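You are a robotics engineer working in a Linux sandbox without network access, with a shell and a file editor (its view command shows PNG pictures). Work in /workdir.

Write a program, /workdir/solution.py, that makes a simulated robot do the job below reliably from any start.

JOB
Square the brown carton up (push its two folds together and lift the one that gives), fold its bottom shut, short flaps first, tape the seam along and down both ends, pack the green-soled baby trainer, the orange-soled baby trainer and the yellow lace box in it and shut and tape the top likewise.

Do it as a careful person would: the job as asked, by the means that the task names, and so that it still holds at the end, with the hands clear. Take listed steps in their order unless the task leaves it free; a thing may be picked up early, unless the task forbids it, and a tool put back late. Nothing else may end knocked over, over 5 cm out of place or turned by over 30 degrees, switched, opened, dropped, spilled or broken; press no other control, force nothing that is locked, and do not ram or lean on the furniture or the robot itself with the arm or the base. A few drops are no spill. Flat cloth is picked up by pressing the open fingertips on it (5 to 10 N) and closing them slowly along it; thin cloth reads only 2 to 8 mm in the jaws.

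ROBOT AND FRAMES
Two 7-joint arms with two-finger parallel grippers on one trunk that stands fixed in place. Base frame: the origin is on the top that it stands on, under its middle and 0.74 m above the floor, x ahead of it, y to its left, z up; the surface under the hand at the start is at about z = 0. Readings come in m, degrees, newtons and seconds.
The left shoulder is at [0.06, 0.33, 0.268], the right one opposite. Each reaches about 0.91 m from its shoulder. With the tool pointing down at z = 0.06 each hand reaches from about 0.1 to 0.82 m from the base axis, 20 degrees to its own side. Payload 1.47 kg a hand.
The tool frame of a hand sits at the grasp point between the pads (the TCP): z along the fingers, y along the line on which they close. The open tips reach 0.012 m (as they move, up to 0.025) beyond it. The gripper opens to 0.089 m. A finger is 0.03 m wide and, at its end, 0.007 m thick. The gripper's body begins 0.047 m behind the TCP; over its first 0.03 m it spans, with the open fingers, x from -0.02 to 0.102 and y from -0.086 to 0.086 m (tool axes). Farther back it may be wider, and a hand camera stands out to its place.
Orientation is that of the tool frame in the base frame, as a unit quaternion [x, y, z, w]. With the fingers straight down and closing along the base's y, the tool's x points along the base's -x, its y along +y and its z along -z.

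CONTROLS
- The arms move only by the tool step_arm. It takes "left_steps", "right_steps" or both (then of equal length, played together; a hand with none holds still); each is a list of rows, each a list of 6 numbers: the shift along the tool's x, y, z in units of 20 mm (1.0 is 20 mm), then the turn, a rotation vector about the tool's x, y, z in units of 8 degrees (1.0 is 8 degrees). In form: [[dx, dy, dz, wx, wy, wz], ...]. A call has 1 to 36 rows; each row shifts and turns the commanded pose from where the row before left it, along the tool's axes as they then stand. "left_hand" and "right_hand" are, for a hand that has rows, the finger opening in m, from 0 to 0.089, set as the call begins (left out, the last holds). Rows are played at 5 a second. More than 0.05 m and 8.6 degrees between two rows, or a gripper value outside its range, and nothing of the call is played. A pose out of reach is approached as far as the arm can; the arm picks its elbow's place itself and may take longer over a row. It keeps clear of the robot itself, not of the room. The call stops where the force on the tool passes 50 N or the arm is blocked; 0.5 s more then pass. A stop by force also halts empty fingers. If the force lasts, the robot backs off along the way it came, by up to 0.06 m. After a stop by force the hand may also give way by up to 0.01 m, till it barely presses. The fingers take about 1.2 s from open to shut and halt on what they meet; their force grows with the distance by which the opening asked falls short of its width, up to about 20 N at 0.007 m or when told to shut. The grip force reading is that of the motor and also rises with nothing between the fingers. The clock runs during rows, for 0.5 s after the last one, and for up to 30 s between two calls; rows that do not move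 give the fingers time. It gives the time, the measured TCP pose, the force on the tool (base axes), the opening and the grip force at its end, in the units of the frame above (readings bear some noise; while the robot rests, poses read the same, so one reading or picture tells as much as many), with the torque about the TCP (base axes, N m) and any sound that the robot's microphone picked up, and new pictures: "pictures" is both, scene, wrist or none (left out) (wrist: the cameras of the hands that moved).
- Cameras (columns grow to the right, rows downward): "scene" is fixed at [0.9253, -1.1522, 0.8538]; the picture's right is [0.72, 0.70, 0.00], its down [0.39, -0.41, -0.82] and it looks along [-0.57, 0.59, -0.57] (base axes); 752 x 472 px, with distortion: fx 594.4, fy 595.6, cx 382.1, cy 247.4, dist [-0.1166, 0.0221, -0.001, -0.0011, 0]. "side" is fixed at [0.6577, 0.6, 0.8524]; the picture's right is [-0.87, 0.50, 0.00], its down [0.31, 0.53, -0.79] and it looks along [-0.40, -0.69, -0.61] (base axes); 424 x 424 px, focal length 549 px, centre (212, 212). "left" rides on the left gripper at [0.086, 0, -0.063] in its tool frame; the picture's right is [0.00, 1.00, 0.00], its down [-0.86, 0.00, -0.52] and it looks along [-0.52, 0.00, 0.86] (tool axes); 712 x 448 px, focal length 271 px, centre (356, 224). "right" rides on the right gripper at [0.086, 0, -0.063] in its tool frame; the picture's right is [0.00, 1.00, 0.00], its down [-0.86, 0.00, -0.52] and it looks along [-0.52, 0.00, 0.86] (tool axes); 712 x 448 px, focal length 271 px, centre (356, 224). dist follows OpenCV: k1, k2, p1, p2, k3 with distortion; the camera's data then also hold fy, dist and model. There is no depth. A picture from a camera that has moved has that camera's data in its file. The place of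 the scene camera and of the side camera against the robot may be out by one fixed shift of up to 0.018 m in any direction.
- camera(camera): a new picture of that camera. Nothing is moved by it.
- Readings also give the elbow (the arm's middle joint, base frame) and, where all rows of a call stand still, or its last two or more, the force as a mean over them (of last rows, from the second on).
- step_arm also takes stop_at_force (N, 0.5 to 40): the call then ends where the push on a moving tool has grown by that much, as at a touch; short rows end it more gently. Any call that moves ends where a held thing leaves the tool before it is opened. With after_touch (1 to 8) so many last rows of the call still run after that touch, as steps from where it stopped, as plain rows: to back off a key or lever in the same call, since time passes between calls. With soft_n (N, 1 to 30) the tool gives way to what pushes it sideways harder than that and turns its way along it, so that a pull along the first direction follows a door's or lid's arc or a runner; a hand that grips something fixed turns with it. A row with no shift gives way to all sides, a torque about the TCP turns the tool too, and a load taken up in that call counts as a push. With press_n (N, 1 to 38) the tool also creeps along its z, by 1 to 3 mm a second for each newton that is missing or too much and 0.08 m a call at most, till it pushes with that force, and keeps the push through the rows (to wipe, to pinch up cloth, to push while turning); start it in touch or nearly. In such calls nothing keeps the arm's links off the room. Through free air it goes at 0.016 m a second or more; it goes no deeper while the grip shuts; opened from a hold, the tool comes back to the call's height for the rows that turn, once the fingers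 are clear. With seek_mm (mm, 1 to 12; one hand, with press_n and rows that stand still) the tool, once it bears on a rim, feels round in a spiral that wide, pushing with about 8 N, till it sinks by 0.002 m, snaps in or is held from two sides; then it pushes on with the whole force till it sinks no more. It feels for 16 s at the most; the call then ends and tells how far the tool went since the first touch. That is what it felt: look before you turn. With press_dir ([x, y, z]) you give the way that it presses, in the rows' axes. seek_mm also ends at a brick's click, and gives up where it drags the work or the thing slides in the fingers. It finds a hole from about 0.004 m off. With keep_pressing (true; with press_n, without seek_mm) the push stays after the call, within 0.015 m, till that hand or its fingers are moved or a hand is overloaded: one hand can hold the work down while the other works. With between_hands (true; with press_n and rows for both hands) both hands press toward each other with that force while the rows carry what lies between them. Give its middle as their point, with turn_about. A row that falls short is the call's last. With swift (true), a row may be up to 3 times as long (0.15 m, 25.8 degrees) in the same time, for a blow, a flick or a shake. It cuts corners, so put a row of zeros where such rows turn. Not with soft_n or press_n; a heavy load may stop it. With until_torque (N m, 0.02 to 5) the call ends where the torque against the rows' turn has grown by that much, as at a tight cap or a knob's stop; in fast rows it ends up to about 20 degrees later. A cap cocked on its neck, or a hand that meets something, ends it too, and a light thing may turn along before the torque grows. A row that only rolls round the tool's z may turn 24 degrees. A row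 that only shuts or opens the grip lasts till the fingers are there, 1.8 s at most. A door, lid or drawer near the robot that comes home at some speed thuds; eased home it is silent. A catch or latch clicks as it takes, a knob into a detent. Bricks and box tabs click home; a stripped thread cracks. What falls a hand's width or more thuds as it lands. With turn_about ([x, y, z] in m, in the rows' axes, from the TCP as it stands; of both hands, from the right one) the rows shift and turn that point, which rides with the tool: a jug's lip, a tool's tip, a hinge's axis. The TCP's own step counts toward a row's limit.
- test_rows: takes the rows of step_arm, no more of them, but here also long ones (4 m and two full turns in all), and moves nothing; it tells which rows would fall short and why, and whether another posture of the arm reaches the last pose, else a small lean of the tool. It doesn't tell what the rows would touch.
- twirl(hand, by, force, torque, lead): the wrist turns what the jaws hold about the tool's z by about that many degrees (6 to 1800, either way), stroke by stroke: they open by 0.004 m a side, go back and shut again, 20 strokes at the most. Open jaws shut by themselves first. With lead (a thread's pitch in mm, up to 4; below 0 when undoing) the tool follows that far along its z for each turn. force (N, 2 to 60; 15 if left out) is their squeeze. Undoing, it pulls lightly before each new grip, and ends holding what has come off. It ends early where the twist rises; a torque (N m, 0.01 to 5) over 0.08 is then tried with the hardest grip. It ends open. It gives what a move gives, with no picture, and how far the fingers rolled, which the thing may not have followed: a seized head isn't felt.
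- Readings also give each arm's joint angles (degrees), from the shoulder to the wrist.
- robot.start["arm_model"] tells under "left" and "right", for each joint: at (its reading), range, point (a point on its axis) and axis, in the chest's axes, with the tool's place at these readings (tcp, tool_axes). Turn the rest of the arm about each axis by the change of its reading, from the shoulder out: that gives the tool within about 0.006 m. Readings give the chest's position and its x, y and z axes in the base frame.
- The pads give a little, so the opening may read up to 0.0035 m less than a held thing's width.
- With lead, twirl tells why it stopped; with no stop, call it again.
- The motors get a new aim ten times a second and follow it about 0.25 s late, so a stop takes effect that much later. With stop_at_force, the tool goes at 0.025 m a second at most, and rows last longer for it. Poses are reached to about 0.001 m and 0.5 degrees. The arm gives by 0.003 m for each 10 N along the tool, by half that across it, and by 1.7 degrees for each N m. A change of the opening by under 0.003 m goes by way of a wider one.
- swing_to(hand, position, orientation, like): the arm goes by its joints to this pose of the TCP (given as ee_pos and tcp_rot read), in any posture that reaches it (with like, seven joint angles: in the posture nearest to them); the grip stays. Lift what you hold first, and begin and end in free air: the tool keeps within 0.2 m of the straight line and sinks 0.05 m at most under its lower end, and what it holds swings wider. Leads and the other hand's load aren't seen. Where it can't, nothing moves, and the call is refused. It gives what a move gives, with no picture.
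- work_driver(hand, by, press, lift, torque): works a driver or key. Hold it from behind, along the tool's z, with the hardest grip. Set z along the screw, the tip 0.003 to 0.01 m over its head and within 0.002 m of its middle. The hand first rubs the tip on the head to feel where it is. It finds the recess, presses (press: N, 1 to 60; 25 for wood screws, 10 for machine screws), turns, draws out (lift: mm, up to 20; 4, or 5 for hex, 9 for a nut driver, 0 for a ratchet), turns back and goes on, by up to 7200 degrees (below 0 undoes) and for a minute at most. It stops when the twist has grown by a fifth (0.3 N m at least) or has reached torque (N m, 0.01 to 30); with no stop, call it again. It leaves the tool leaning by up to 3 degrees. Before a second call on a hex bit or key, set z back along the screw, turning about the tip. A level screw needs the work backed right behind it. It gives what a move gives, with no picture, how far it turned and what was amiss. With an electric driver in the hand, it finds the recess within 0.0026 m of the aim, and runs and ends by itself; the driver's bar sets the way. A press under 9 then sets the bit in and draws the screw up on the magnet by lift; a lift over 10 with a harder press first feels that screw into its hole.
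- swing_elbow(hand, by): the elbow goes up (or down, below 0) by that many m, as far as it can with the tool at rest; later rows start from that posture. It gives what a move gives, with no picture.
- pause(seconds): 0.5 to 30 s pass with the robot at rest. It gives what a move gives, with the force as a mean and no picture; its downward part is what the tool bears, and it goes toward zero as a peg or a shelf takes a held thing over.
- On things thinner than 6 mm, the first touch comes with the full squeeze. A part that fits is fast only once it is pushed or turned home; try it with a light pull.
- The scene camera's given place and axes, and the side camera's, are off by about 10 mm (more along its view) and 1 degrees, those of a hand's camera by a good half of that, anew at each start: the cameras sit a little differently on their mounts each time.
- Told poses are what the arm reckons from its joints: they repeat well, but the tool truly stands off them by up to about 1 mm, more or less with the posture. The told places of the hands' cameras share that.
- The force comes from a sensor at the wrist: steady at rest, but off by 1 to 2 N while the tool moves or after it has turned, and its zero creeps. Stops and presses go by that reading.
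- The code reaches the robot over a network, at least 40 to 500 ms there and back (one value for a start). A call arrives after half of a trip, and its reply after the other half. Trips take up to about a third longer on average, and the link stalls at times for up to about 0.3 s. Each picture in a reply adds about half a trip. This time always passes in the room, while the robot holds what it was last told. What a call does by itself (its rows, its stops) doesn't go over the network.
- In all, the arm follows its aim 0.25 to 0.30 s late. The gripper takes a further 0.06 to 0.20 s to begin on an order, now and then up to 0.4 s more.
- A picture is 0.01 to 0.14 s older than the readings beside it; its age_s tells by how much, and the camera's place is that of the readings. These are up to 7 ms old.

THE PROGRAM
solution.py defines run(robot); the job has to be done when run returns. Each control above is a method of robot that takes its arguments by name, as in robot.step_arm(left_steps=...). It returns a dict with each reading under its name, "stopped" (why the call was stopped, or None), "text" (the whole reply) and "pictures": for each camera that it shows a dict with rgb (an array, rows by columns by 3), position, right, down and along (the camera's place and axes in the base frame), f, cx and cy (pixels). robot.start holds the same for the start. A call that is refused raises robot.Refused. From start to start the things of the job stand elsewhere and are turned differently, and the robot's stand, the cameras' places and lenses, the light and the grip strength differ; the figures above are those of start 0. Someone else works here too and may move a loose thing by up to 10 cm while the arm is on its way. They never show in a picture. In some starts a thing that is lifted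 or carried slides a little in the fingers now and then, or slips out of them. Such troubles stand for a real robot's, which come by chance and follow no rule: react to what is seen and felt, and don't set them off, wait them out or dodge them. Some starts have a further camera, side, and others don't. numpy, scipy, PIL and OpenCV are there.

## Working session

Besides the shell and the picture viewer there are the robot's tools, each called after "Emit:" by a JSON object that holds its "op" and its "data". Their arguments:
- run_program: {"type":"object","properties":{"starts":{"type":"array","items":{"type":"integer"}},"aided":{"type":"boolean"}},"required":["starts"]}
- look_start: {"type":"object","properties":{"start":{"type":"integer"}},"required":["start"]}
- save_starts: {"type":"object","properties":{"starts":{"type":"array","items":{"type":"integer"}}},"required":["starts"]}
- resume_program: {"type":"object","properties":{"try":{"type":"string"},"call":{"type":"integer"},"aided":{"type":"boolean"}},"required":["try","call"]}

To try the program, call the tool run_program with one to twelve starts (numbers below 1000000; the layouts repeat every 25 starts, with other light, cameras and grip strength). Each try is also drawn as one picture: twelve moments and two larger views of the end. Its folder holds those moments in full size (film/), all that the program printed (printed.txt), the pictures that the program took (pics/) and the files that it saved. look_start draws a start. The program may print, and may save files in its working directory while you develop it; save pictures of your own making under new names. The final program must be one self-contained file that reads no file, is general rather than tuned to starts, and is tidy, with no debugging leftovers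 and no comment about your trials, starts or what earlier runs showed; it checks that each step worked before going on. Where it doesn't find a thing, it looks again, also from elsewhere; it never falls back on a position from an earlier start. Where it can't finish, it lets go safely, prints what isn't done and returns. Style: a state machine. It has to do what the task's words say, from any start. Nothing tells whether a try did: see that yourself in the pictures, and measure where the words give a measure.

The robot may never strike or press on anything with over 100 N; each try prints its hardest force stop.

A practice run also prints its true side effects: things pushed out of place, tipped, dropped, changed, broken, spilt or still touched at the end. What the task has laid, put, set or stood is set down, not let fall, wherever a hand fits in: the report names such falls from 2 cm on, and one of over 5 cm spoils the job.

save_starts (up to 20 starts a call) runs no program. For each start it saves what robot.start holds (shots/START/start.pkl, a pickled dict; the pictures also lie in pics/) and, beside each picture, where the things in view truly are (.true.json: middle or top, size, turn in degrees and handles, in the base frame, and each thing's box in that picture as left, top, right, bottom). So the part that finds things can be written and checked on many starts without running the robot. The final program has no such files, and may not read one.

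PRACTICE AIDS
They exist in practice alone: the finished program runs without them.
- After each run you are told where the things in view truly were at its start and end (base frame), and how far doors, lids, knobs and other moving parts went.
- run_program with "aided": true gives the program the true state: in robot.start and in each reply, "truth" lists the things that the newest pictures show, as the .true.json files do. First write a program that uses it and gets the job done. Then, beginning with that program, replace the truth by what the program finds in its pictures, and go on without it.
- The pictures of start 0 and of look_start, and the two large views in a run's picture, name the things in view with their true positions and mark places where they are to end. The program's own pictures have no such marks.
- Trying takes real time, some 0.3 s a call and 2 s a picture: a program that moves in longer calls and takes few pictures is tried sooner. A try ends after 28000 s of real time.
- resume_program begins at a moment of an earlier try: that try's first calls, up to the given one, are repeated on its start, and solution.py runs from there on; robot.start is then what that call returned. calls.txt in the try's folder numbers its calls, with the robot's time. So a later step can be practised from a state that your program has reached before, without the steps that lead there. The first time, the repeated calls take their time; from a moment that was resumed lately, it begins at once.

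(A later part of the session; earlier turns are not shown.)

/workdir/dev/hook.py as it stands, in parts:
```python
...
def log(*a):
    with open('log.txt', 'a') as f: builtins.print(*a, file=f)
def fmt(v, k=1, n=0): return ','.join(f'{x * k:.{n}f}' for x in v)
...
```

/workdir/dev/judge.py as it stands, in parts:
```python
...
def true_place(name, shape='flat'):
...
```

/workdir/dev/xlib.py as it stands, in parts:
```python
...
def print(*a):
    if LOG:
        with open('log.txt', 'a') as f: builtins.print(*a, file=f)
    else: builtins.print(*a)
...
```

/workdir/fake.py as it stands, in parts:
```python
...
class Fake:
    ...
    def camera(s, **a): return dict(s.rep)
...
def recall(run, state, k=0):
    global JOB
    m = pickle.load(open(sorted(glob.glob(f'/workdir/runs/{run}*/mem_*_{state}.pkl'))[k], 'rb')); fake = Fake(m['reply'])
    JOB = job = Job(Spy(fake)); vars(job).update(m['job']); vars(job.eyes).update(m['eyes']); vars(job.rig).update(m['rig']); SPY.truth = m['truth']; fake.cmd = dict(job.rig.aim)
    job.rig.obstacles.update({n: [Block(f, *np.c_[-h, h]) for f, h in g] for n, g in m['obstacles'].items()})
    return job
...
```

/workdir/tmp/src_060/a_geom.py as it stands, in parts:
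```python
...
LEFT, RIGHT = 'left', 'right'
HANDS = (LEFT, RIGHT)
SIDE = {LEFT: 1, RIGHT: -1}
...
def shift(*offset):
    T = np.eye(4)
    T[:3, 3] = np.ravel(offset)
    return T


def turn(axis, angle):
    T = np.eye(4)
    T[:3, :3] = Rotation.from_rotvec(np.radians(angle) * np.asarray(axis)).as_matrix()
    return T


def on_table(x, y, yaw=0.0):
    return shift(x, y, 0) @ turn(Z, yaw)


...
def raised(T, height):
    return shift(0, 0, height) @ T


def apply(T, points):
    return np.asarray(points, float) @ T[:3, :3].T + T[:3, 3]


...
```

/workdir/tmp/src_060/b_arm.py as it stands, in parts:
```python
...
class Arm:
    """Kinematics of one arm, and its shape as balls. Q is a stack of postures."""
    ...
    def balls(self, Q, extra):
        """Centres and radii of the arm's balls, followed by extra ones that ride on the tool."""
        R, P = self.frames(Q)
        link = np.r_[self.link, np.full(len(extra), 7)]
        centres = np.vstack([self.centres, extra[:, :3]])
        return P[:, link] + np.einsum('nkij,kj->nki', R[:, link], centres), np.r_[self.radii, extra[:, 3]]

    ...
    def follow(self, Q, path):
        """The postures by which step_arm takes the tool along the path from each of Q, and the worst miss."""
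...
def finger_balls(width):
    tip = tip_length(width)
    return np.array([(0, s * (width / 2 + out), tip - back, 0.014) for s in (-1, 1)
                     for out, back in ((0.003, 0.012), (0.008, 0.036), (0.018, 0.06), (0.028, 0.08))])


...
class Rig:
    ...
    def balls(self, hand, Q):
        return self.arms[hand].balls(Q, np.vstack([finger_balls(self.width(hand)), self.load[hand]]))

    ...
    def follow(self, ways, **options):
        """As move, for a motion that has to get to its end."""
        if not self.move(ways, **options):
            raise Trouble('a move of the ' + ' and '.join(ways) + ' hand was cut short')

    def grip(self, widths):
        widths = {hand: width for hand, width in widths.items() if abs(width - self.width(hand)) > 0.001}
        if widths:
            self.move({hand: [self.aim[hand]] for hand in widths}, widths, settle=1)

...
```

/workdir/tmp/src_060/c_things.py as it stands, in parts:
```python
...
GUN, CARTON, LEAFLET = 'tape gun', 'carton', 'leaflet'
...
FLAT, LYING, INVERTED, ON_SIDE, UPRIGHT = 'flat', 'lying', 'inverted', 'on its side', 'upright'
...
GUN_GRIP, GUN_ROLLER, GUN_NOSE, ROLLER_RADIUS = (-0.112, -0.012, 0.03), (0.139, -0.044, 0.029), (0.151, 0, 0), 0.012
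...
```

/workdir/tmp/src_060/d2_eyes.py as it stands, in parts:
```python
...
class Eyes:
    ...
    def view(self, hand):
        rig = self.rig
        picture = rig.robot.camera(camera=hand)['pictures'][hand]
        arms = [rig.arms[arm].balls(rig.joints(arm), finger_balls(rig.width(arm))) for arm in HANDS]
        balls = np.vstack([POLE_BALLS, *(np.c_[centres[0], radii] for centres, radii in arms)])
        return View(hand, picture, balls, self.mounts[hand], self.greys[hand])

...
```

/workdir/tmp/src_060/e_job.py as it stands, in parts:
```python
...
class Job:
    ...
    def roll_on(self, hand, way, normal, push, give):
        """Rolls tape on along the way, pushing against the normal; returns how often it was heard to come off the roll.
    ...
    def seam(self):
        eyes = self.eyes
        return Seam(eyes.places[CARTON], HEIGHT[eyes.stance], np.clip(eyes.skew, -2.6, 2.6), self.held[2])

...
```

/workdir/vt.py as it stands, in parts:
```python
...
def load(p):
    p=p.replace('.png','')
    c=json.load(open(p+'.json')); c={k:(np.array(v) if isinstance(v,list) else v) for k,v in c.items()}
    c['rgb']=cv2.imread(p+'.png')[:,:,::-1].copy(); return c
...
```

```bash
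cd /workdir && cat > tmp/fl.py <<'EOF'
import pickle,glob,os,numpy as np
for r in os.environ['R'].split():
  print('#',r)
  for f in sorted(glob.glob(f'runs/{r}/see_*')):
    if not ('htape' in f or 'carto' in f): continue
    m=pickle.load(open(f,'rb'))
    if m['state'] not in ('hold_flaps','tape_first_end','tape_seam','put_gun_back','check_seam','take_gun'): continue
    t=m['truth']
    o=[f"{''.join(w[0] for w in n.split()[2:])}={v['now']:.1f}" for n,v in t.items() if 'now' in v and abs(v['now'])>2.5]
    c=t['brown carton']
    print(os.path.basename(f)[4:12],m['state'][:10],' '.join(sorted(o)),np.round(np.array(c['centre'])*1000),c['yaw'],c['tilt'])
EOF
R="060_start11 060_start2 059_start13" python3 - < tmp/fl.py
```

```text
# 060_start11
0210_car take_gun bbf=44.2 bw=91.5 fbf=44.7 lbf=87.8 lw=88.5 rbf=87.8 rw=88.5 [193. -35. 122.] -87.0 90
0221_hta take_gun bbf=44.2 bw=91.5 fbf=44.7 lbf=87.8 lw=88.5 rbf=87.8 rw=88.5 [193. -35. 122.] -87.0 90
0243_hta hold_flaps bbf=90.3 bw=92.4 fbf=90.3 lbf=90.0 lw=87.6 rbf=90.0 rw=87.6 [193. -35. 121.] -87.0 90
0275_hta tape_first bbf=90.3 bw=92.6 fbf=90.3 lbf=90.0 lw=87.4 rbf=90.0 rw=87.4 [193. -36. 121.] -86.0 90
0300_hta tape_seam bbf=90.3 bw=92.6 fbf=90.1 lbf=90.0 lw=87.4 rbf=90.0 rw=87.4 [191. -33. 122.] -86.0 90
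0320_hta put_gun_ba bbf=90.3 bw=92.6 fbf=90.2 lbf=90.0 lw=87.4 rbf=90.0 rw=87.4 [191. -32. 122.] -86.0 90
0341_car check_seam bbf=90.3 bw=92.6 fbf=90.2 lbf=90.0 lw=87.4 rbf=90.0 rw=87.4 [191. -32. 122.] -86.0 90
0515_car take_gun bbf=90.0 btf=44.1 bw=92.5 fbf=90.0 ftf=52.5 lbf=89.7 ltf=88.7 lw=87.5 rbf=89.7 rtf=88.6 rw=87.5 [356. -29.  47.] -87.0 90
0525_hta take_gun bbf=90.0 btf=44.1 bw=92.5 fbf=90.0 ftf=52.5 lbf=89.7 ltf=88.7 lw=87.5 rbf=89.7 rtf=88.6 rw=87.5 [356. -29.  47.] -87.0 90
0540_hta hold_flaps bbf=90.0 btf=90.3 bw=92.5 fbf=90.0 ftf=90.3 lbf=89.7 ltf=90.0 lw=87.5 rbf=89.7 rtf=90.0 rw=87.5 [356. -30.  47.] -87.0 90
0551_hta tape_first bbf=90.1 btf=90.3 bw=92.3 fbf=90.1 ftf=90.3 lbf=89.7 ltf=90.0 lw=87.5 rbf=89.7 rtf=90.0 rw=87.7 [356. -30.  47.] -87.0 90
0576_hta tape_seam bbf=90.0 btf=90.3 bw=92.2 fbf=90.1 ftf=90.2 lbf=89.7 ltf=90.0 lw=87.8 rbf=89.7 rtf=90.0 rw=87.8 [355. -29.  47.] -87.0 90
0597_hta put_gun_ba bbf=90.0 btf=90.3 bw=92.2 fbf=90.0 ftf=90.3 lbf=89.7 ltf=90.0 lw=87.8 rbf=89.7 rtf=90.0 rw=87.8 [355. -29.  47.] -87.0 90
0612_car check_seam bbf=90.0 btf=90.3 bw=92.2 fbf=90.0 ftf=90.3 lbf=89.7 ltf=90.0 lw=87.8 rbf=89.7 rtf=90.0 rw=87.8 [355. -29.  47.] -87.0 90
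# 060_start2
0344_car take_gun bbf=43.9 bw=91.3 fbf=44.3 lbf=87.6 lw=88.7 rbf=87.6 rw=88.7 [199. -36. 122.] -88.0 90
0355_hta take_gun bbf=43.9 bw=91.3 fbf=44.3 lbf=87.6 lw=88.7 rbf=87.6 rw=88.7 [199. -36. 122.] -88.0 90
0374_hta hold_flaps bbf=90.3 bw=92.2 fbf=90.3 lbf=90.0 lw=87.8 rbf=90.0 rw=87.8 [200. -36. 121.] -87.0 90
0396_hta tape_first bbf=90.3 bw=92.6 fbf=90.3 lbf=90.0 lw=87.4 rbf=90.0 rw=87.4 [199. -37. 121.] -87.0 90
0422_hta tape_seam bbf=90.1 bw=92.6 fbf=90.3 lbf=90.0 lw=87.4 rbf=90.0 rw=87.4 [196. -34. 122.] -87.0 90
0440_hta put_gun_ba bbf=90.3 bw=92.6 fbf=90.3 lbf=90.0 lw=87.4 rbf=90.0 rw=87.4 [196. -34. 122.] -87.0 90
0456_car check_seam bbf=90.3 bw=92.6 fbf=90.3 lbf=90.0 lw=87.4 rbf=90.0 rw=87.4 [196. -34. 122.] -87.0 90
0643_car take_gun bbf=90.0 btf=44.8 bw=92.6 fbf=90.0 ftf=52.3 lbf=89.7 ltf=88.7 lw=87.4 rbf=89.7 rtf=88.6 rw=87.4 [363. -31.  47.] -88.0 90
0658_car take_gun bbf=90.0 btf=44.8 bw=92.6 fbf=90.0 ftf=52.2 lbf=89.7 ltf=88.7 lw=87.4 rbf=89.7 rtf=88.6 rw=87.4 [349. -32.  47.] -90.0 90
0668_hta take_gun bbf=90.0 btf=44.8 bw=92.6 fbf=90.0 ftf=52.2 lbf=89.7 ltf=88.7 lw=87.4 rbf=89.7 rtf=88.6 rw=87.4 [349. -32.  47.] -90.0 90
0683_hta hold_flaps bbf=90.0 btf=90.3 bw=92.5 fbf=90.0 ftf=90.3 lbf=89.7 ltf=90.0 lw=87.5 rbf=89.7 rtf=90.0 rw=87.5 [349. -32.  47.] -90.0 90
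0695_hta tape_first bbf=90.0 btf=90.3 bw=92.4 fbf=90.0 ftf=90.3 lbf=89.7 ltf=90.0 lw=87.6 rbf=89.7 rtf=90.0 rw=87.5 [349. -33.  47.] -90.0 90
0721_hta tape_seam bbf=90.0 btf=90.3 bw=92.4 fbf=90.0 ftf=90.2 lbf=89.7 ltf=90.0 lw=87.6 rbf=89.7 rtf=90.0 rw=87.6 [348. -32.  47.] -90.0 90
0740_hta put_gun_ba bbf=90.0 btf=90.3 bw=92.3 fbf=90.0 ftf=90.3 lbf=89.7 ltf=90.0 lw=87.7 rbf=89.7 rtf=90.0 rw=87.7 [349. -32.  47.] -90.0 90
0755_car check_seam bbf=90.0 btf=90.3 bw=92.3 fbf=90.0 ftf=90.3 lbf=89.7 ltf=90.0 lw=87.7 rbf=89.7 rtf=90.0 rw=87.7 [349. -32.  47.] -90.0 90
# 059_start13
0204_car take_gun bbf=44.0 bw=92.0 fbf=44.5 lbf=88.4 lw=88.0 rbf=88.4 rw=88.0 [201. -34. 122.] -89.0 90
0213_hta take_gun bbf=44.0 bw=92.0 fbf=44.5 lbf=88.4 lw=88.0 rbf=88.4 rw=88.0 [201. -34. 122.] -89.0 90
0215_hta take_gun bbf=44.0 bw=92.0 fbf=44.5 lbf=88.4 lw=88.0 rbf=88.4 rw=88.0 [201. -34. 122.] -89.0 90
0236_hta hold_flaps bbf=90.3 bw=92.6 fbf=90.3 lbf=90.0 lw=87.4 rbf=90.0 rw=87.4 [200. -34. 121.] -89.0 90
0247_hta tape_first bbf=90.3 bw=92.6 fbf=90.3 lbf=90.0 lw=87.4 rbf=90.0 rw=87.4 [200. -34. 121.] -89.0 90
0255_hta tape_first bbf=90.3 bw=92.6 fbf=90.3 lbf=90.0 lw=87.4 rbf=90.0 rw=87.4 [200. -34. 121.] -89.0 90
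0271_hta tape_seam bbf=90.3 bw=92.6 fbf=90.2 lbf=90.0 lw=87.4 rbf=90.0 rw=87.4 [199. -32. 122.] -89.0 90
0293_hta put_gun_ba bbf=90.3 bw=92.6 fbf=90.2 lbf=90.0 lw=87.4 rbf=90.0 rw=87.4 [199. -30. 122.] -89.0 90
0304_car check_seam bbf=90.3 bw=92.6 fbf=90.2 lbf=90.0 lw=87.4 rbf=90.0 rw=87.4 [199. -30. 122.] -89.0 90
0501_car take_gun bbf=90.0 btf=44.2 bw=92.6 fbf=90.0 ftf=52.6 lbf=89.7 ltf=88.8 lw=87.4 rbf=89.7 rtf=88.6 rw=87.4 [361. -24.  47.] -88.0 90
0510_hta take_gun bbf=90.0 btf=44.2 bw=92.6 fbf=90.0 ftf=52.6 lbf=89.7 ltf=88.8 lw=87.4 rbf=89.7 rtf=88.6 rw=87.4 [361. -24.  47.] -88.0 90
0512_hta take_gun bbf=90.0 btf=44.2 bw=92.6 fbf=90.0 ftf=52.6 lbf=89.7 ltf=88.8 lw=87.4 rbf=89.7 rtf=88.6 rw=87.4 [361. -24.  47.] -88.0 90
0532_hta hold_flaps bbf=90.0 btf=90.3 bw=92.6 fbf=90.0 ftf=90.3 lbf=89.7 ltf=90.0 lw=87.4 rbf=89.7 rtf=90.0 rw=87.4 [361. -24.  47.] -88.0 90
0543_hta tape_first bbf=90.1 btf=90.3 bw=92.5 fbf=90.0 ftf=90.3 lbf=89.7 ltf=90.0 lw=87.5 rbf=89.7 rtf=90.0 rw=87.4 [362. -25.  47.] -88.0 90
0552_hta tape_first bbf=90.1 btf=90.3 bw=92.4 fbf=90.1 ftf=90.3 lbf=89.8 ltf=90.0 lw=87.6 rbf=89.8 rtf=90.0 rw=87.4 [362. -25.  47.] -88.0 90
0570_hta tape_seam bbf=90.0 btf=80.7 bw=92.4 fbf=90.0 ftf=52.0 lbf=89.7 ltf=88.7 lw=87.6 rbf=89.7 rtf=89.5 rw=87.6 [361. -23.  47.] -88.0 90
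```

```bash
cd /workdir && cat tmp/gt.py; python3 - <<'EOF'
import pickle,glob
for f in sorted(glob.glob('runs/060_start11/see_*htape*'))[:5]:
    m=pickle.load(open(f,'rb')); print(f[-18:],{k:v for k,v in m['truth']['red tape gun'].items() if k not in('box','name')})
print(list(m['truth']))
EOF
sed -n 283,296p runs/060_start11/calls.txt | cut -c1-200; ls runs/060_start11/pics | sed -n 1,200p | tr '\n' ' ' | cut -c1-1500
```

```text
from vis import *
for d in sorted(glob.glob('runs/'+os.environ.get('R','060')+'*')):
    o=[]
    for f in sorted(glob.glob(d+'/see_*htape.pkl')):
        m=pickle.load(open(f,'rb')); tool=m['T']@m['hold']; t=m['truth']['red tape gun']; c=np.array((-.002,.005,.029))
        if m['state'] not in os.environ.get('ST','take_gun hold_flaps'): continue
        e=apply(GUN_HOLD@inv(tool),t['centre'])-c; h=apply(GUN_HOLD@inv(tool),t['handles'][0])-c; D=GUN_HOLD@inv(m['hold']); s=(h[2]-e[2])/(e[0]-h[0])
        o.append(f"{m['state'][0]} x{e[0]*1e3:.0f} piv {np.degrees(s):.1f}/{rotation_vector(D)[1]:.1f} r {(e[2]-.141*s)*1e3:.0f}/{(apply(D,GUN_ROLLER)-GUN_ROLLER)[2]*1e3:.0f}")
    print(d[-7:],*o,sep=' | ')
see_0221_htape.pkl {'centre': [0.306, -0.575, 0.234], 'size': [0.307, 0.125, 0.058], 'yaw': -179.0, 'tilt': 93, 'foot_top_z': [0.079, 0.389], 'handles': [[0.311, -0.592, 0.328]]}
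see_0243_htape.pkl {'centre': [0.264, 0.145, 0.278], 'size': [0.307, 0.125, 0.058], 'yaw': 95.0, 'tilt': 90, 'foot_top_z': [0.117, 0.44], 'handles': [[0.266, 0.113, 0.368]]}
see_0275_htape.pkl {'centre': [0.264, 0.136, 0.304], 'size': [0.307, 0.125, 0.058], 'yaw': 98.0, 'tilt': 91, 'foot_top_z': [0.145, 0.463], 'handles': [[0.266, 0.11, 0.395]]}
see_0300_htape.pkl {'centre': [0.294, -0.284, 0.281], 'size': [0.307, 0.125, 0.058], 'yaw': 91.0, 'tilt': 89, 'foot_top_z': [0.172, 0.39], 'handles': [[0.296, -0.378, 0.295]]}
see_0320_htape.pkl {'centre': [0.3, -0.378, 0.23], 'size': [0.307, 0.125, 0.058], 'yaw': 98.0, 'tilt': 91, 'foot_top_z': [0.106, 0.353], 'handles': [[0.313, -0.468, 0.255]]}
['brown carton', 'green-soled baby trainer', 'brown carton inside', 'orange-soled baby trainer', 'yellow lace box', 'notebook', 'leaflet', 'brown carton back top flap', 'brown carton right top flap', 'brown carton back wall', 'brown carton right wall', 'red tape gun', 'brown carton front top flap', 'brown carton back bottom flap', 'brown carton left top flap', 'pen pot', 'brown carton left wall', 'brown carton front bottom flap', 'brown carton left bottom flap', 'brown carton right bottom flap']
283 532.5 s step_arm
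284 533.5 s step_arm
285 535.6 s step_arm
286 538.9 s step_arm
287 540.5 s step_arm
288 542.2 s step_arm
289 543.6 s step_arm
290 545.0 s step_arm
291 547.9 s step_arm
292 551.2 s step_arm
293 554.6 s step_arm
294 558.0 s step_arm
295 561.5 s step_arm
296 564.9 s step_arm
000_left.json 000_left.png 000_right.json 000_right.png 000_scene.json 000_scene.png 000_side.json 000_side.png 001_left.json 001_left.png 002_right.json 002_right.png 006_left.json 006_left.png 009_left.json 009_left.png 012_left.json 012_left.png 014_left.json 014_left.png 018_right.json 018_right.png 022_right.json 022_right.png 024_right.json 024_right.png 027_right.json 027_right.png 034_left.json 034_left.png 037_left.json 037_left.png 039_left.json 039_left.png 043_left.json 043_left.png 047_left.json 047_left.png 053_left.json 053_left.png 060_left.json 060_left.png 062_left.json 062_left.png 065_left.json 065_left.png 069_left.json 069_left.png 073_left.json 073_left.png 079_left.json 079_left.png 091_right.json 091_right.png 094_right.json 094_right.png 096_right.json 096_right.png 100_right.json 100_right.png 104_right.json 104_right.png 110_right.json 110_right.png 134_left.json 134_left.png 135_right.json 135_right.png 148_left.json 148_left.png 149_right.json 149_right.png 161_left.json 161_left.png 162_right.json 162_right.png 199_left.json 199_left.png 200_right.json 200_right.png 218_left.json 218_left.png 219_right.json 219_right.png 232_left.json 232_left.png 233_right.json 233_right.png 248_left.json 248_left.png 249_right.json 249_right.png 256_right.json 256_right.png 261_right.json 261_right.png 284_right.json 284_right.png 319_right.json 319_right.png 345_right.json 345_right.png 366_right.json 366_right.png 378_right.json 378_right.png 396_left.json 3
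```

```bash
cd /workdir && ./res 060_start2 tape_seam 0 && cat > dev/x1.py <<'EOF'
VERBOSE=0
def main(job):
    rig=job.rig; seam=job.seam()
    rig.follow({LEFT: [raised(seam.holding, 0.04)]}); rig.grip({LEFT: 0}); rig.follow({LEFT: [seam.ASIDE]})
    def pose(y,dx=0,tilt=0,yaw=0,lean=10):
        return seam.carton @ shift(dx, y, seam.top + .012) @ turn(Z, yaw) @turn(Y,tilt)@ turn(X, lean) @ turn(Y, 90) @ inv(shift(GUN_ROLLER)) @ seam.hold
    def where():
        job.eyes.view(RIGHT); job.rig.robot.camera(camera='scene'); t=SPY.truth['red tape gun']; C=inv(true_place(CARTON,INVERTED))
        C=inv(on_table(*true_place(CARTON,INVERTED)[:2,3],SPY.truth['brown carton']['yaw']+90))
        c=apply(C,t['centre']); h=apply(C,t['handles'][0]); return fmt([c[0],h[0],c[0]+(c[0]-h[0])*1.45],1000)+f" tilt {t['tilt']}"
    for k in [{}, {}, dict(dx=.008), dict(dx=.013), dict(dx=.018), dict(dx=-.008), dict(dx=-.013), dict(dx=-.018), dict(tilt=4), dict(tilt=-4), dict(tilt=8), dict(yaw=8), dict(yaw=-15), dict(lean=0), dict(lean=35), {}]:
        way=[pose(y,**k) for y in (.075,.045,.015,-.015,-.045)]
        rig.follow({RIGHT:[raised(way[0],.02)]})
        log('>>',k,where())
        try: job.roll_on(RIGHT,way,Z,6,.0005)
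        except Trouble as e: log('EXC',e)
EOF
./mk judge x1 mem
```

```text
060_start2 call 404
```

Emit:
{"op": "resume_program", "data": {"try": "060_start2", "call": 404, "aided": true}}

```text
start 2: the program ran to its end; ended at 1068 s after 172 calls; force stops 0; side effects: pk gun is still touched; picture: runs/061_start2/film.png
truly, at the start (base frame, m): brown carton middle [0.188, -0.124, 0.002], turned -101.0 degrees; green-soled baby trainer middle [0.209, 0.188, 0.029], turned -75.0 degrees; brown carton inside top [0.149, -0.117, 0.079], turned -101.0 degrees; orange-soled baby trainer middle [0.213, 0.08, 0.029], turned -89.0 degrees; yellow lace box middle [0.021, 0.21, 0.013], turned 4.0 degrees; leaflet middle [0.464, -0.18, 0.133], turned -79.0 degrees; notebook middle [0.501, 0.295, 0.007], turned -10.0 degrees; brown carton left top flap middle [0.273, -0.105, 0.008], turned to 0.0 degrees (shut 90.0, open 0.0); brown carton front top flap middle [0.27, -0.14, 0.002], turned to 0.0 degrees (shut 90.0, open 0.0); brown carton back top flap middle [0.242, -0.287, 0.011], turned to 0.0 degrees (shut 90.0, open 0.0); brown carton left wall middle [0.194, -0.09, 0.008], turned to 2.0 degrees (shut 90.0, open 0.0); brown carton back wall middle [0.16, -0.271, 0.011], turned to 178.0 degrees (shut 90.0, open 0.0); brown carton left bottom flap middle [0.116, -0.075, 0.008], turned to 0.0 degrees (shut 90.0, open 0.0); brown carton front bottom flap middle [0.105, -0.109, 0.002], turned to 0.0 degrees (shut 90.0, open 0.0); brown carton back bottom flap middle [0.077, -0.256, 0.011], turned to 0.0 degrees (shut 90.0, open 0.0)
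truly, at the end (base frame, m): brown carton middle [0.195, -0.035, 0.122], turned -86.0 degrees; green-soled baby trainer middle [0.312, 0.339, 0.029], turned 91.0 degrees; brown carton inside top [0.272, -0.029, 0.161], turned -86.0 degrees; orange-soled baby trainer middle [0.309, 0.251, 0.029], turned -90.0 degrees; yellow lace box middle [0.321, 0.17, 0.013], turned 180.0 degrees; brown carton front bottom flap middle [0.233, -0.032, 0.167], turned to 90.3 degrees (shut 90.0, open 0.0); red tape gun middle [0.279, -0.06, 0.341], turned 88.0 degrees; brown carton left bottom flap middle [0.265, 0.041, 0.163], turned to 90.0 degrees (shut 90.0, open 0.0); brown carton right bottom flap middle [0.279, -0.106, 0.163], turned to 90.0 degrees (shut 90.0, open 0.0); brown carton front top flap middle [0.196, -0.035, 0.038], turned to 0.8 degrees (shut 90.0, open 0.0); brown carton back bottom flap middle [0.311, -0.033, 0.167], turned to 90.2 degrees (shut 90.0, open 0.0); brown carton left wall middle [0.264, 0.079, 0.122], turned to 87.4 degrees (shut 90.0, open 0.0); brown carton right wall middle [0.28, -0.144, 0.122], turned to 87.4 degrees (shut 90.0, open 0.0); brown carton back wall middle [0.349, -0.03, 0.122], turned to 92.6 degrees (shut 90.0, open 0.0); brown carton left top flap middle [0.264, 0.079, 0.042], turned to 0.0 degrees (shut 90.0, open 0.0); brown carton back top flap middle [0.349, -0.03, 0.038], turned to -0.1 degrees (shut 90.0, open 0.0)
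truly, parts that move: brown carton left top flap turns from 90 (shut) to 0 (open) degrees: 0 at the start, 0 to 0.1 on the way, 0 at the end; brown carton front top flap turns from 90 (shut) to 0 (open) degrees: 0 at the start, -0.7 to 1.6 on the way, 0.8 at the end; brown carton back top flap turns from 90 (shut) to 0 (open) degrees: 0 at the start, -0.6 to 1.7 on the way, -0.1 at the end; brown carton left wall turns from 90 (shut) to 0 (open) degrees: 2 at the start, 2 to 135 on the way, 87.4 at the end; brown carton back wall turns from 90 (shut) to 0 (open) degrees: 178 at the start, 45 to 178 on the way, 92.6 at the end; brown carton left bottom flap turns from 90 (shut) to 0 (open) degrees: 0 at the start, 0 to 150.7 on the way, 90 at the end; brown carton front bottom flap turns from 90 (shut) to 0 (open) degrees: 0 at the start, 0 to 90.3 on the way, 90.3 at the end; brown carton back bottom flap turns from 90 (shut) to 0 (open) degrees: 0 at the start, 0 to 90.3 on the way, 90.2 at the end
```

```bash
cd /workdir; grep -E ">>|roll|EXC" runs/061_start2/log.txt | sed 's/roll inv seam 6 skew -0.6://' | paste - - | cut -c1-160
```

```text
>> {} 7,4,12 tilt 88	     0.1 3.9 4.1* 6.8 6.9* 6.9** 7.4* 4.5* 0.0
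>> {} 7,4,12 tilt 88	     0.2 5.7* 7.0* 6.8* 7.0* 7.4* 0.3
>> {'dx': 0.008} 15,12,20 tilt 89	     1.3 4.0 6.8 7.2 7.2 6.7 7.2 -0.2
>> {'dx': 0.013} 20,17,25 tilt 89	     2.0 6.4 6.6 7.2 7.3 7.1 -0.1
>> {'dx': 0.018} 26,23,31 tilt 89	     4.2 6.8 4.6 6.8 7.3 7.3 0.0
>> {'dx': -0.008} 0,-3,5 tilt 89	     5.7* 7.3* 7.0* 4.3* 7.0* 0.0
>> {'dx': -0.013} -5,-8,-0 tilt 89	     6.5* 7.2* 4.6* 6.6* 7.2* -0.2
>> {'dx': -0.018} -10,-13,-5 tilt 89	     6.6* 6.9* 4.9* 6.9* 7.0* -0.2
>> {'tilt': 4} 18,22,13 tilt 93	     8.6* 7.2* 7.0* 6.9* 7.1* 0.2
>> {'tilt': -4} -2,-11,12 tilt 85	     9.0* 7.0* 7.0* 7.9* 6.7* -0.3
>> {'tilt': 8} 29,39,15 tilt 97	     13.1* 7.0* 7.4* 7.6* 7.8* 0.1
>> {'yaw': 8} 5,7,3 tilt 89	     9.1* 7.4* 6.6* 6.9* 4.4* 0.0
>> {'yaw': -15} 15,4,31 tilt 89	     6.8* 6.9* 9.1* 7.5* 7.0* -0.1
>> {'lean': 0} 10,8,13 tilt 89	     8.8* 7.0* 7.0* 7.3* 6.4* -0.1
>> {'lean': 35} 8,3,15 tilt 89	     6.6* 6.4* 5.4* 6.0* 5.2* -0.1
>> {} 7,4,10 tilt 89	     10.4* 8.0* 7.0* 6.8* 7.0* -0.3
```

```bash
cd /workdir && for s in 2 22; do grep -B9 -A6 "roll upr first 7" runs/060_start$s/log.txt | cut -c1-110; grep "plan hold" runs/060_start$s/log.txt; done; R=060 ./lg "plan hold" | cut -c1-150
```

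```text
    held q0.90 pivot 3.0 roller -1,0,-8 e 5,1,-2 w21.9
  696 st r 269,96,370 F 2,-2,-4 w22 | 
  697 st r 270,88,371 F 2,-2,-4 w22 | 
  698 st r 269,88,364 F 2,-2,-4 w22 | 
  699 st r 269,88,363 F 2,-1,2 w22 |  heard: rip
  700 st r 269,88,363 F 2,-1,3 w22 | 
  701 st r 269,88,363 F 2,-1,3 w22 | 
  702 st r 270,63,363 F 2,-0,5 w22 |  heard: rip
  703 st r 271,61,372 F 5,-2,-10 w22 | 
    roll upr first 7 skew 1.3: -0.4 5.9* 6.3 6.4 8.7* -6.4
== tape_seam t=1325 call 703
  704 st l 272,-97,134 F -0,-0,0 w88 |  stopped in row 2 (left hand): the held thing left the tool; the comman
  705 st l 274,-97,150 F 0,0,0 w88 | 
  706 st l 274,-97,150 F 0,-0,0 w0 | 
  707 st l 121,-34,220 F 0,0,-0 w0 | 
  708 st r 269,63,372 F 2,-2,-4 w22 | 
    roll upr first 4.2 skew 2.3: 0.1 1.6 2.8 3.5 4.0* 3.9*S 4.2 4.2* -0.3
    held q0.48 pivot 2.6 roller -1,-0,-7 e 4,1,-2 w22.1
  629 st r 269,96,370 F -4,-1,-12 w22 | 
  630 st r 269,88,372 F -3,-0,-12 w22 | 
  631 st r 268,88,364 F -4,-1,-12 w22 | 
  632 st r 269,88,362 F -3,-0,-11 w22 | 
  633 st r 269,88,362 F -4,0,-5 w22 |  heard: rip
  634 st r 269,62,362 F -3,0,-5 w22 |  heard: rip
  635 st r 270,61,371 F 0,-1,-19 w22 | 
    roll upr first 7 skew 2.3: -0.1 0.5 6.5* 7.0* -7.5
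== tape_seam t=1311 call 635
  636 st l 272,-98,130 F -4,-2,2 w89 |  stopped in row 2 (left hand): the held thing left the tool; the comman
  637 st l 273,-96,150 F -3,-0,1 w89 | 
  638 st l 273,-96,150 F -3,-1,1 w0 | 
  639 st l 120,-35,220 F -2,-1,1 w0 | 
  640 st r 269,62,372 F -4,-0,-12 w22 | 
# runs/060_start10
# runs/060_start11
    plan hold_flaps 6.1 mut 42 | l 59,-37,11,141,24,60,-50 o/r 86,26 lim 28 | r -94,33,131,89,9,123,40 o/r 68,49 lim 18
    plan hold_flaps 22.0 mut 46 | l 49,-38,19,141,30,63,-55 o/r 75,23 lim 27 | r -10,-19,12,103,24,124,0 o/r 92,-6 lim 54
# runs/060_start13
# runs/060_start19
# runs/060_start2
# runs/060_start21
# runs/060_start22
# runs/060_start4
    plan hold_flaps 8.3 mut 30 | l 59,-37,11,141,24,60,-50 o/r 85,25 lim 28 | r -10,-25,10,97,27,129,5 o/r 83,114 lim 49
# runs/060_start6
# runs/060_start8
```

```bash
cd /workdir && cat fake.py | head -90; cat vis.py
```

```text
# offline kinematic run: from fake import *; job = recall('041','tape') or fresh(start)
import glob, json, pickle, sys, time, os
for f in sorted(glob.glob('/workdir/src/*.py')) + ['/workdir/dev/hook.py', '/workdir/dev/judge.py']: exec(compile(open(f).read(), f, 'exec'))
print = builtins.print
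def log(*a):
    if LOUD or str(a[0]).startswith(('    plan', 'EXC')): print(*a)
SEEN = set()
def once(k, t):
    if k not in SEEN: SEEN.add(k); print(t)
USUAL = dict(square_up=13, fold_long_flaps=13, hold_flaps=1, pin_short_flaps=9.5, fold_last_flap=10, tip_over=7.5)
_tell = tell
def tell(rig, ways, touching, c, tr, tag=''):
    if c > USUAL.get(tag, 4 if tag else 0): _tell(rig, ways, touching, c, tr, tag)
LOUD = False; VERBOSE = 0; Job.step = _step
def truths(s):
    o = {}
    for f in glob.glob(f'/workdir/shots/{s}/pics/*.true.json'):
        for t in json.load(open(f))['things']: o[t['name']] = t
    return o
class Fake:
    class Refused(Exception): pass
    def __init__(s, reply):
        s.start = dict(reply); s.rep = dict(reply); s.arms = {h: Arm(SIDE[h]) for h in HANDS}; s.cmd = {h: s.arms[h].tool(reply[h + '_joint angles']) for h in HANDS}; s.rep.pop('truth', None); s.swings = 0
    def set(s, h, q):
        T = s.arms[h].tool(q); s.rep.update({h + '_joint angles': q, h + '_ee_pos': T[:3, 3], h + '_tcp_rot': Rotation.from_matrix(T[:3, :3]).as_quat(), 'stopped': None, 'text': ''})
    def test_rows(s, **a): return dict(text='')
    def camera(s, **a): return dict(s.rep)
    def swing_to(s, hand, like, **a): s.set(hand, np.array(like)); s.cmd[hand] = s.arms[hand].tool(like); s.swings += 1; return dict(s.rep)
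    def step_arm(s, **a):
        Qs = {}
        for h in HANDS:
            if h + '_steps' not in a: continue
            path = []
            for r in a[h + '_steps']: s.cmd[h] = s.cmd[h] @ shift(np.array(r[:3]) * .02) @ turn(r[3:], 8); path.append(s.cmd[h])
            Q, miss = s.arms[h].follow(np.array(s.rep[h + '_joint angles'], float), path); Qs[h] = Q[0]; s.set(h, Q[0, -1])
            if h + '_hand' in a:
                names = [f.name for f in traceback.extract_stack()]
                s.rep[h + '_width'] = a[h + '_hand'] or (0.022 if 'take_gun' in names else 0.042 if 'grasp' in names else 0)
        for h, Q in Qs.items():
            o, r = (d.min() for d in JOB.rig.clearance(h, Q, [CARTON, GUN, *GOODS] + [LEAFLET] * ('leaflet' in JOB.state))); m = ball_gap(*JOB.rig.balls(h, Q), *JOB.rig.balls(OTHER[h], Qs.get(OTHER[h], np.array(s.rep[OTHER[h] + '_joint angles'])))).min(); lim = s.arms[h].spare_travel(Q).min()
            if o < .042 or r < .006 or m < .018 or lim < 7:
                f = [f for f in traceback.extract_stack() if 'e_job' in f.filename or 'eyes' in f.filename][-1]; once((f.name, h), f'   !! {f.name}:{f.lineno} {h[0]} own {o*1e3:.0f} room {r*1e3:.0f} mut {m*1e3:.0f} lim {lim:.0f} q {fmt(Q[-1])}')
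        if 'touch' in [f.name for f in traceback.extract_stack()]: s.rep['stopped'] = 'as was asked'
        return dict(s.rep)
def force(self, hand):
    f = traceback.extract_stack()[-2]
    return np.zeros(3) if f.line.startswith(('slack =', 'unloaded')) else np.array([0, (35 if f.name == 'square_up' else 9) * SIDE[hand], 30])
Rig.force = force
def roll_on(self, hand, way, normal, *a): self.rig.follow({hand: [shift(normal * .012) @ way[0], *way, shift(normal * .012) @ way[-1]]}); return 12
Job.roll_on = roll_on
def told(name):
    f = getattr(Job, name)
    def g(s, *a):
        if name == 'grasp': print(a[0][0] + a[1][0].upper() + f"p{Arm(1).pitch(Arm(1).postures(shift(.35,.3,0) @ a[2])[:1])[0]:.0f}" + f"l{np.degrees(np.arcsin(a[2][2, 1])):.0f}DRAG" * (len(a) > 3), end='')
        else: print(f">{fmt(a[0][:2, 3], 100)},{yaw_of(a[0]):.0f}", end=' ')
        return f(s, *a)
    setattr(Job, name, g)
told('grasp'); told('leave_at')
def recall(run, state, k=0):
    global JOB
    m = pickle.load(open(sorted(glob.glob(f'/workdir/runs/{run}*/mem_*_{state}.pkl'))[k], 'rb')); fake = Fake(m['reply'])
    JOB = job = Job(Spy(fake)); vars(job).update(m['job']); vars(job.eyes).update(m['eyes']); vars(job.rig).update(m['rig']); SPY.truth = m['truth']; fake.cmd = dict(job.rig.aim)
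    job.rig.obstacles.update({n: [Block(f, *np.c_[-h, h]) for f, h in g] for n, g in m['obstacles'].items()})
    return job
def fresh(start):
    global JOB
    r = pickle.load(open(f'/workdir/shots/{start}/start.pkl', 'rb')); r.pop('pictures'); JOB = job = Job(Spy(Fake(r))); SPY.truth = ALL[start % 25]; return job
ALL = pickle.load(open('/workdir/tmp/all_truth.pkl', 'rb')) if os.path.exists('/workdir/tmp/all_truth.pkl') else None
class NoView:
    def __init__(s, hand): s.hand = hand
    def adjust(s, *a): pass
Eyes.view = lambda s, hand: NoView(hand); Eyes.survey = _survey; Eyes.in_carton = Eyes.lies_still = lambda *a: True; Eyes.in_hand = lambda s, n, h, hold: hold
def find(s, name, *a): s.note(name, s.places[name] if name in s.places else true_place(name)); return True
Eyes.find = find
match_features = table_grey = lambda *a: None; calibrate = lambda *a: dict.fromkeys(HANDS, BASE)
def find_leaflet(*a): T = JOB.eyes.places.get(LEAFLET, true_place(LEAFLET)); return T if T[0, 3] > .2 else None
def share_of(views, colour, P):
    t = SPY.truth['notebook']; N = on_table(*t['centre'][:2], t['yaw']); B = t['centre'][0] < 0; W = apply(inv(on_table(*t['centre'][:2], 180 * B)), P)
    return 1. * ((Block(N, (-.078, .078), (-.105, .105), (-1, 1)).distance(P) > 0.005) & ((W[..., 1] < 0.125) | (P[..., 1] < .38) & (not B)) & (W[..., 0] > -.58) & (norm(W[..., :2] - (0, -.93), axis=-1) > .05))
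def go(job, until='done'):
    while job.state not in (until, 'done'):
        t = time.time(); n = SPY.r.swings; st = job.state
        try: job.state = job.step()
        except Trouble as e: print('EXC', st, e, [(f.name, f.lineno) for f in traceback.extract_tb(e.__traceback__)[2:]]); return False
        if LOUD or time.time() - t > 40: print('==', st, f'{time.time() - t:.1f}s', SPY.r.swings - n, 'swings')
    return True
def show(rig, ways, touching=(CARTON,), tag=''):
    c, tr = _plan(rig, ways, touching); tell(rig, ways, touching, c, tr, tag); return tr

_route = Rig.route
# offline vision helpers: from vis import *
import glob, json, pickle, sys, time, os, builtins
for f in sorted(glob.glob('/workdir/src/*.py')): exec(compile(open(f).read(), f, 'exec'))
np.set_printoptions(precision=3, suppress=True, linewidth=200)
TRUE_NAME = {GREEN: 'green-soled baby trainer', ORANGE: 'orange-soled baby trainer', LACES: 'yellow lace box', GUN: 'red tape gun', CARTON: 'brown carton', LEAFLET: 'leaflet'}
def pic(p):
    c = {k: (np.array(v) if isinstance(v, list) else v) for k, v in json.load(open(p[:-4] + '.json')).items()}
    c['rgb'] = cv2.imread(p)[:, :, ::-1].copy(); return c
def truths(s):
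    o = {}
    for f in glob.glob(f'/workdir/shots/{s % 25}/pics/*.true.json'):
        for t in json.load(open(f))['things']: o[t['name']] = t
    return o
def tplace(tr, name):
    t = tr[TRUE_NAME.get(name, name)]; T = on_table(*t['centre'][:2], t['yaw'])
    return T @ turn(Z, 90) if name in (GREEN, ORANGE, CARTON) else T @ turn(Z, 90) @ shift(-0.0965, 0, 0) if name == LEAFLET else T
def pproj(c, P):
    d = np.asarray(P) - c['position']; z = np.maximum(d @ c['along'], 1e-3); return np.stack([c['cx'] + c['f'] * (d @ c['right']) / z, c['cy'] + c['f'] * (d @ c['down']) / z], -1) - .5
def fmt(v, k=1, n=0): return ','.join(f'{x * k:.{n}f}' for x in v)
def tile(ims, cols, out='/workdir/tmp/m.png', scale=1):
    ims = [cv2.resize(i, None, fx=scale, fy=scale, interpolation=cv2.INTER_AREA if scale < 1 else cv2.INTER_CUBIC) for i in ims]
    ims += [ims[0] * 0] * (-len(ims) % cols); cv2.imwrite(out, np.vstack([np.hstack(ims[i:i + cols]) for i in range(0, len(ims), cols)])[:, :, ::-1])
def ortho(c, T, xr, yr, res):
    x, y = np.meshgrid(np.arange(*xr, res), np.arange(yr[1], yr[0], -res)); uv = pproj(c, apply(T, np.stack([x, y, 0 * x], -1))).astype(np.float32)
    return cv2.remap(c['rgb'], uv[..., 0], uv[..., 1], cv2.INTER_CUBIC)
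HC = shift(0.086, 0, -0.063) @ turn(Y, -31.16) @ turn(Z, 90)
def view(p, mounts=None, grey=None, width=OPEN):
    c = pic(p); h = LEFT if 'left' in p else RIGHT; T = shift(c['position']); T[:3, :3] = np.column_stack([c[a] for a in ('right', 'down', 'along')])
    fb = finger_balls(width); balls = np.vstack([np.c_[apply(T @ inv(HC), fb[:, :3]), fb[:, 3]]] + [np.array(chain(0, r, (x, y, .03), (x, y, z)))[:, 1:] for x, y, z, r in ((.06, .33, .3, .055), (.06, -.33, .3, .055), (0, 0, .7, .018))])
    return View(h, c, balls, mounts[h] if mounts else BASE, np.full(3, 160.) if grey is None else grey[h])
def grey_of(views):
    px = np.vstack([cv2.blur(v.rgb, (5, 5))[v.clear][::7] for v in views]).astype(float) + 1; g = np.full(3, 160.)
    for lim in (1.4, 1.12, 1.08): r = px / g; g = np.median(px[(r.max(1) < lim * r.min(1)) & (r.min(1) > 0.55)], 0)
    return g
def err(T, R): E = inv(R) @ T; return f'{fmt(E[:2, 3], 1000, 1)} {yaw_of(E):.1f}'
def draw(v, parts, colour):
    im = v.rgb.copy(); im[~v.clear] //= 2; e = v.edge_distance(colour); im[np.abs(e) < .5] = (0, 0, 255)
    for u in v.pixels(v.outline(parts) @ np.vstack(parts)): cv2.circle(im, tuple(int(round(k)) for k in u), 1, (0, 255, 255), -1)
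    return im
def survey_of(s):
    vs=[view(f) for f in sorted(glob.glob(f'/workdir/runs/034_start{s}/pics/*t.png'))]; pairs=match_features(vs); M=calibrate(pairs); G={h:grey_of([v for v in vs if v.hand==h]) for h in HANDS}
    for v in vs: v.adjust(M[v.hand],G[v.hand])
    return vs, json.load(open(f'/workdir/runs/034_start{s}/truth.json')), pairs, M, G
def calib(run):
    fs=[f for f in sorted(glob.glob(f'/workdir/runs/{run}/pics/*t.png'))][:10]; vs=[view(f) for f in fs]; pairs=match_features(vs); M=calibrate(pairs); G={h:table_grey([v for v in vs if v.hand==h]) for h in HANDS}
    for v in vs: v.adjust(M[v.hand],G[v.hand])
    return vs,pairs,M,G
def seen(f):
    """views and record of one see_*.pkl"""
    m = pickle.load(open(f, 'rb')); fs = [p for p in sorted(glob.glob(os.path.dirname(f) + '/pics/*t.png')) if '/000_' not in p]; vs = []
    for r in m['views']:
        v = View(r['hand'], pic(fs[r['n'] - 1]), np.zeros((0, 4)), m['mounts'][r['hand']], m['greys'][r['hand']]); v.clear = np.unpackbits(r['clear']).reshape(v.clear.shape) > 0; vs.append(v)
    return vs, m
def crop(im, v, T, w=300, h=220):
    u = v.pixels(T[:3, 3] + .03 * Z); return cv2.getRectSubPix(im, (w, h), (float(u[0]), float(u[1])))
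```

```bash
cd /workdir && python3 - <<'EOF'
from fake import *
import fake
for r,k in (('060_start2',1),('060_start22',1),('060_start11',0),('060_start2',0),('060_start19',1),('060_start13',0),('060_start13',1)):
    fs=sorted(glob.glob(f'runs/{r}/mem_*_tape_seam.pkl')); m=pickle.load(open(fs[k],'rb'))
    job=recall(r+'/../'+r+'/.','tape_seam',k) if 0 else None
    rep=m['reply']; A={h:Arm(SIDE[h]) for h in HANDS}
    B={h:A[h].balls(np.array(rep[h+'_joint angles']),np.vstack([finger_balls(rep[h+'_width']),m['rig']['load'][h]])) for h in HANDS}
    d=norm(B[LEFT][0][0][:,None]-B[RIGHT][0][0][None],axis=2)-B[LEFT][1][:,None]-B[RIGHT][1]
    lk=lambda i:(A[LEFT].link[i] if i<len(A[LEFT].link) else 'x%d'%(i-len(A[LEFT].link)))
    o=[]
    for f in np.argsort(d.ravel())[:3]:
        i,j=np.unravel_index(f,d.shape); o.append(f'{d[i,j]*1e3:.0f} L{lk(i)}({fmt(B[LEFT][0][0][i],1000)}) R{lk(j)}({fmt(B[RIGHT][0][0][j],1000)})')
    print(r,k,fmt(rep['left_joint angles']),'|',o[0],'|',o[2],'T',fmt(rep['right_torque'],1,2),'F',fmt(rep['right_ft_force']))
EOF
```

```text
060_start2 1 -34,-18,102,148,-4,2,39 | 46 L6(163,46,291) Rx23(263,72,248) | 52 L6(163,46,291) Rx29(276,65,295) T 0.18,-0.23,-0.17 F 5,-2,-10
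060_start22 1 -33,-18,102,148,-4,2,39 | 47 L6(162,45,291) Rx23(262,72,248) | 53 L6(162,45,291) Rx29(275,65,295) T -0.15,-0.34,0.01 F 0,-1,-19
060_start11 0 2,-18,65,145,-1,14,33 | 39 L6(158,45,360) Rx23(253,74,325) | 47 L6(164,23,371) Rx23(253,74,325) T -0.18,-0.28,0.04 F 2,0,-5
060_start2 0 1,-17,65,145,-2,15,33 | 43 L6(164,44,361) Rx23(262,75,325) | 51 L6(169,22,372) Rx23(262,75,325) T 0.25,-0.21,-0.21 F 5,-2,-6
060_start19 1 -35,-19,105,147,12,2,25 | 51 Lx3(299,-22,168) Rx10(298,43,123) | 55 L6(154,39,285) Rx23(266,73,252) T -0.23,-0.02,0.18 F -1,1,-5
060_start13 0 2,-18,66,145,-0,15,33 | 44 L6(154,43,361) Rx23(255,73,326) | 51 L6(160,21,372) Rx23(255,73,326) T -0.06,-0.22,-0.02 F 2,-0,-6
060_start13 1 -36,-19,106,147,12,2,25 | 47 L6(156,39,286) Rx23(259,70,253) | 51 L6(156,39,286) Rx21(258,92,263) T -0.07,0.08,-0.01 F 1,-0,-4
```

```bash
cd /workdir && ./res 060_start11 tape_seam 0 && cat > dev/x2.py <<'EOF'
VERBOSE=1
def main(job):
    rig=job.rig
    def st(): r=rig.robot.pause(seconds=1); log(*[h[0]+' F '+fmt(r[h+'_ft_force'],1,1)+' T '+fmt(r[h+'_torque'],1,3) for h in HANDS], fmt(r['right_ee_pos'],1000), fmt(r['left_ee_pos'],1000))
    for c in ('scene','side','left','right'):
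        try: rig.robot.camera(camera=c)
        except Exception as e: pass
    st(); T=rig.aim[RIGHT]
    for d in ((0,0,.004),(0,0,.008),(0,0.02,0.004)):
        rig.follow({RIGHT:[shift(d)@T]},step=.004); st()
EOF
./mk judge x2 mem
```

```text
060_start11 call 282
```

Emit:
{"op": "resume_program", "data": {"try": "060_start11", "call": 282, "aided": true}}

```text
start 11: the program ran to its end; ended at 542 s after 11 calls; force stops 0; side effects: pk carton back bottom is still touched; pk carton front bottom is still touched; pk gun is still touched; picture: runs/062_start11/film.png
truly, at the start (base frame, m): brown carton middle [0.217, -0.229, 0.002], turned -87.0 degrees; green-soled baby trainer middle [0.22, 0.189, 0.029], turned -11.0 degrees; brown carton inside top [0.177, -0.231, 0.079], turned -87.0 degrees; orange-soled baby trainer middle [0.158, -0.027, 0.029], turned -89.0 degrees; yellow lace box middle [0.109, 0.213, 0.013], turned -54.0 degrees; notebook middle [0.501, 0.195, 0.007], turned -10.0 degrees; leaflet middle [0.44, -0.206, 0.133], turned -88.0 degrees; brown carton back top flap middle [0.308, -0.374, 0.011], turned to 0.0 degrees (shut 90.0, open 0.0); brown carton right top flap middle [0.306, -0.409, 0.004], turned to -0.0 degrees (shut 90.0, open 0.0); brown carton back wall middle [0.225, -0.379, 0.011], turned to 178.0 degrees (shut 90.0, open 0.0); brown carton right wall middle [0.227, -0.414, 0.004], turned to 2.0 degrees (shut 90.0, open 0.0); red tape gun middle [0.14, -0.569, 0.029], turned -1.0 degrees; brown carton front top flap middle [0.3, -0.224, 0.002], turned to 0.0 degrees (shut 90.0, open 0.0); brown carton back bottom flap middle [0.141, -0.383, 0.011], turned to 0.0 degrees (shut 90.0, open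 0.0); brown carton left top flap middle [0.294, -0.19, 0.008], turned to 0.0 degrees (shut 90.0, open 0.0); pen pot middle [0.501, -0.735, 0.049], turned -90.0 degrees
truly, at the end (base frame, m): brown carton middle [0.192, -0.039, 0.121], turned -86.0 degrees; green-soled baby trainer middle [0.311, 0.328, 0.029], turned 89.0 degrees; brown carton inside top [0.269, -0.033, 0.161], turned -86.0 degrees; orange-soled baby trainer middle [0.308, 0.241, 0.029], turned -89.0 degrees; brown carton right bottom flap middle [0.276, -0.11, 0.163], turned to 90.0 degrees (shut 90.0, open 0.0); brown carton back bottom flap middle [0.308, -0.037, 0.167], turned to 90.3 degrees (shut 90.0, open 0.0); brown carton right wall middle [0.278, -0.148, 0.121], turned to 87.4 degrees (shut 90.0, open 0.0); brown carton front bottom flap middle [0.23, -0.036, 0.167], turned to 90.3 degrees (shut 90.0, open 0.0); brown carton back wall middle [0.346, -0.034, 0.121], turned to 92.6 degrees (shut 90.0, open 0.0); red tape gun middle [0.269, 0.107, 0.342], turned 43.0 degrees; brown carton right top flap middle [0.277, -0.148, 0.041], turned to -0.0 degrees (shut 90.0, open 0.0); brown carton back top flap middle [0.346, -0.034, 0.038], turned to 0.6 degrees (shut 90.0, open 0.0); brown carton front top flap middle [0.193, -0.039, 0.038], turned to 0.6 degrees (shut 90.0, open 0.0); brown carton left top flap middle [0.261, 0.075, 0.042], turned to 0.3 degrees (shut 90.0, open 0.0); leaflet middle [0.463, -0.207, 0.133], turned -90.0 degrees; notebook middle [0.501, 0.195, 0.007], turned -10.0 degrees
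truly, parts that move: brown carton back top flap turns from 90 (shut) to 0 (open) degrees: 0 at the start, 0 to 1.5 on the way, 0.6 at the end; brown carton right top flap turns from 90 (shut) to 0 (open) degrees: -0 at the start, -0 to -0 on the way, -0 at the end; brown carton back wall turns from 90 (shut) to 0 (open) degrees: 178 at the start, 45 to 178 on the way, 92.6 at the end; brown carton right wall turns from 90 (shut) to 0 (open) degrees: 2 at the start, 2 to 135 on the way, 87.4 at the end; brown carton front top flap turns from 90 (shut) to 0 (open) degrees: 0 at the start, -0.3 to 1.3 on the way, 0.6 at the end; brown carton back bottom flap turns from 90 (shut) to 0 (open) degrees: 0 at the start, 0 to 90.3 on the way, 90.3 at the end; brown carton left top flap turns from 90 (shut) to 0 (open) degrees: 0 at the start, 0 to 0.4 on the way, 0.3 at the end; brown carton left wall turns from 90 (shut) to 0 (open) degrees: 2 at the start, 2 to 135 on the way, 87.4 at the end
```

```bash
cd /workdir; cat runs/062_start11/log.txt; ls runs/062_start11/pics | grep png; python3 - <<'EOF'
import cv2,glob,numpy as np
fs=[f for f in sorted(glob.glob('runs/062_start11/pics/*.png')) if '/000_' not in f]
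ims=[cv2.resize(cv2.imread(f),(712,448)) for f in fs]; ims+=[ims[0]*0]*(len(ims)%2)
cv2.imwrite('tmp/m.png',np.vstack([np.hstack(ims[i:i+2]) for i in range(0,len(ims),2)]))
EOF
```

```text
l F 0.1,2.9,26.3 T 0.400,0.090,0.020 r F 2.5,0.9,-4.8 T -0.110,-0.310,0.010 271,64,454 278,-101,184
  288 st r 270,64,458 F 2,-0,-5 w22 | 
l F 0.2,2.9,26.1 T 0.400,0.100,0.000 r F 2.3,-0.1,-5.3 T -0.100,-0.370,-0.010 270,64,458 278,-101,184
  290 st r 270,64,463 F 2,-0,-5 w22 | 
l F -0.1,2.6,26.2 T 0.390,0.100,-0.010 r F 1.4,-0.1,-5.0 T -0.140,-0.250,0.010 270,64,463 278,-101,184
  292 st r 269,84,459 F -0,-0,-4 w22 | 
l F -0.3,2.2,26.2 T 0.390,0.090,-0.030 r F -0.2,0.1,-3.9 T -0.140,-0.060,0.000 269,84,459 278,-101,184
327_scene.png
328_side.png
329_left.png
330_right.png
```

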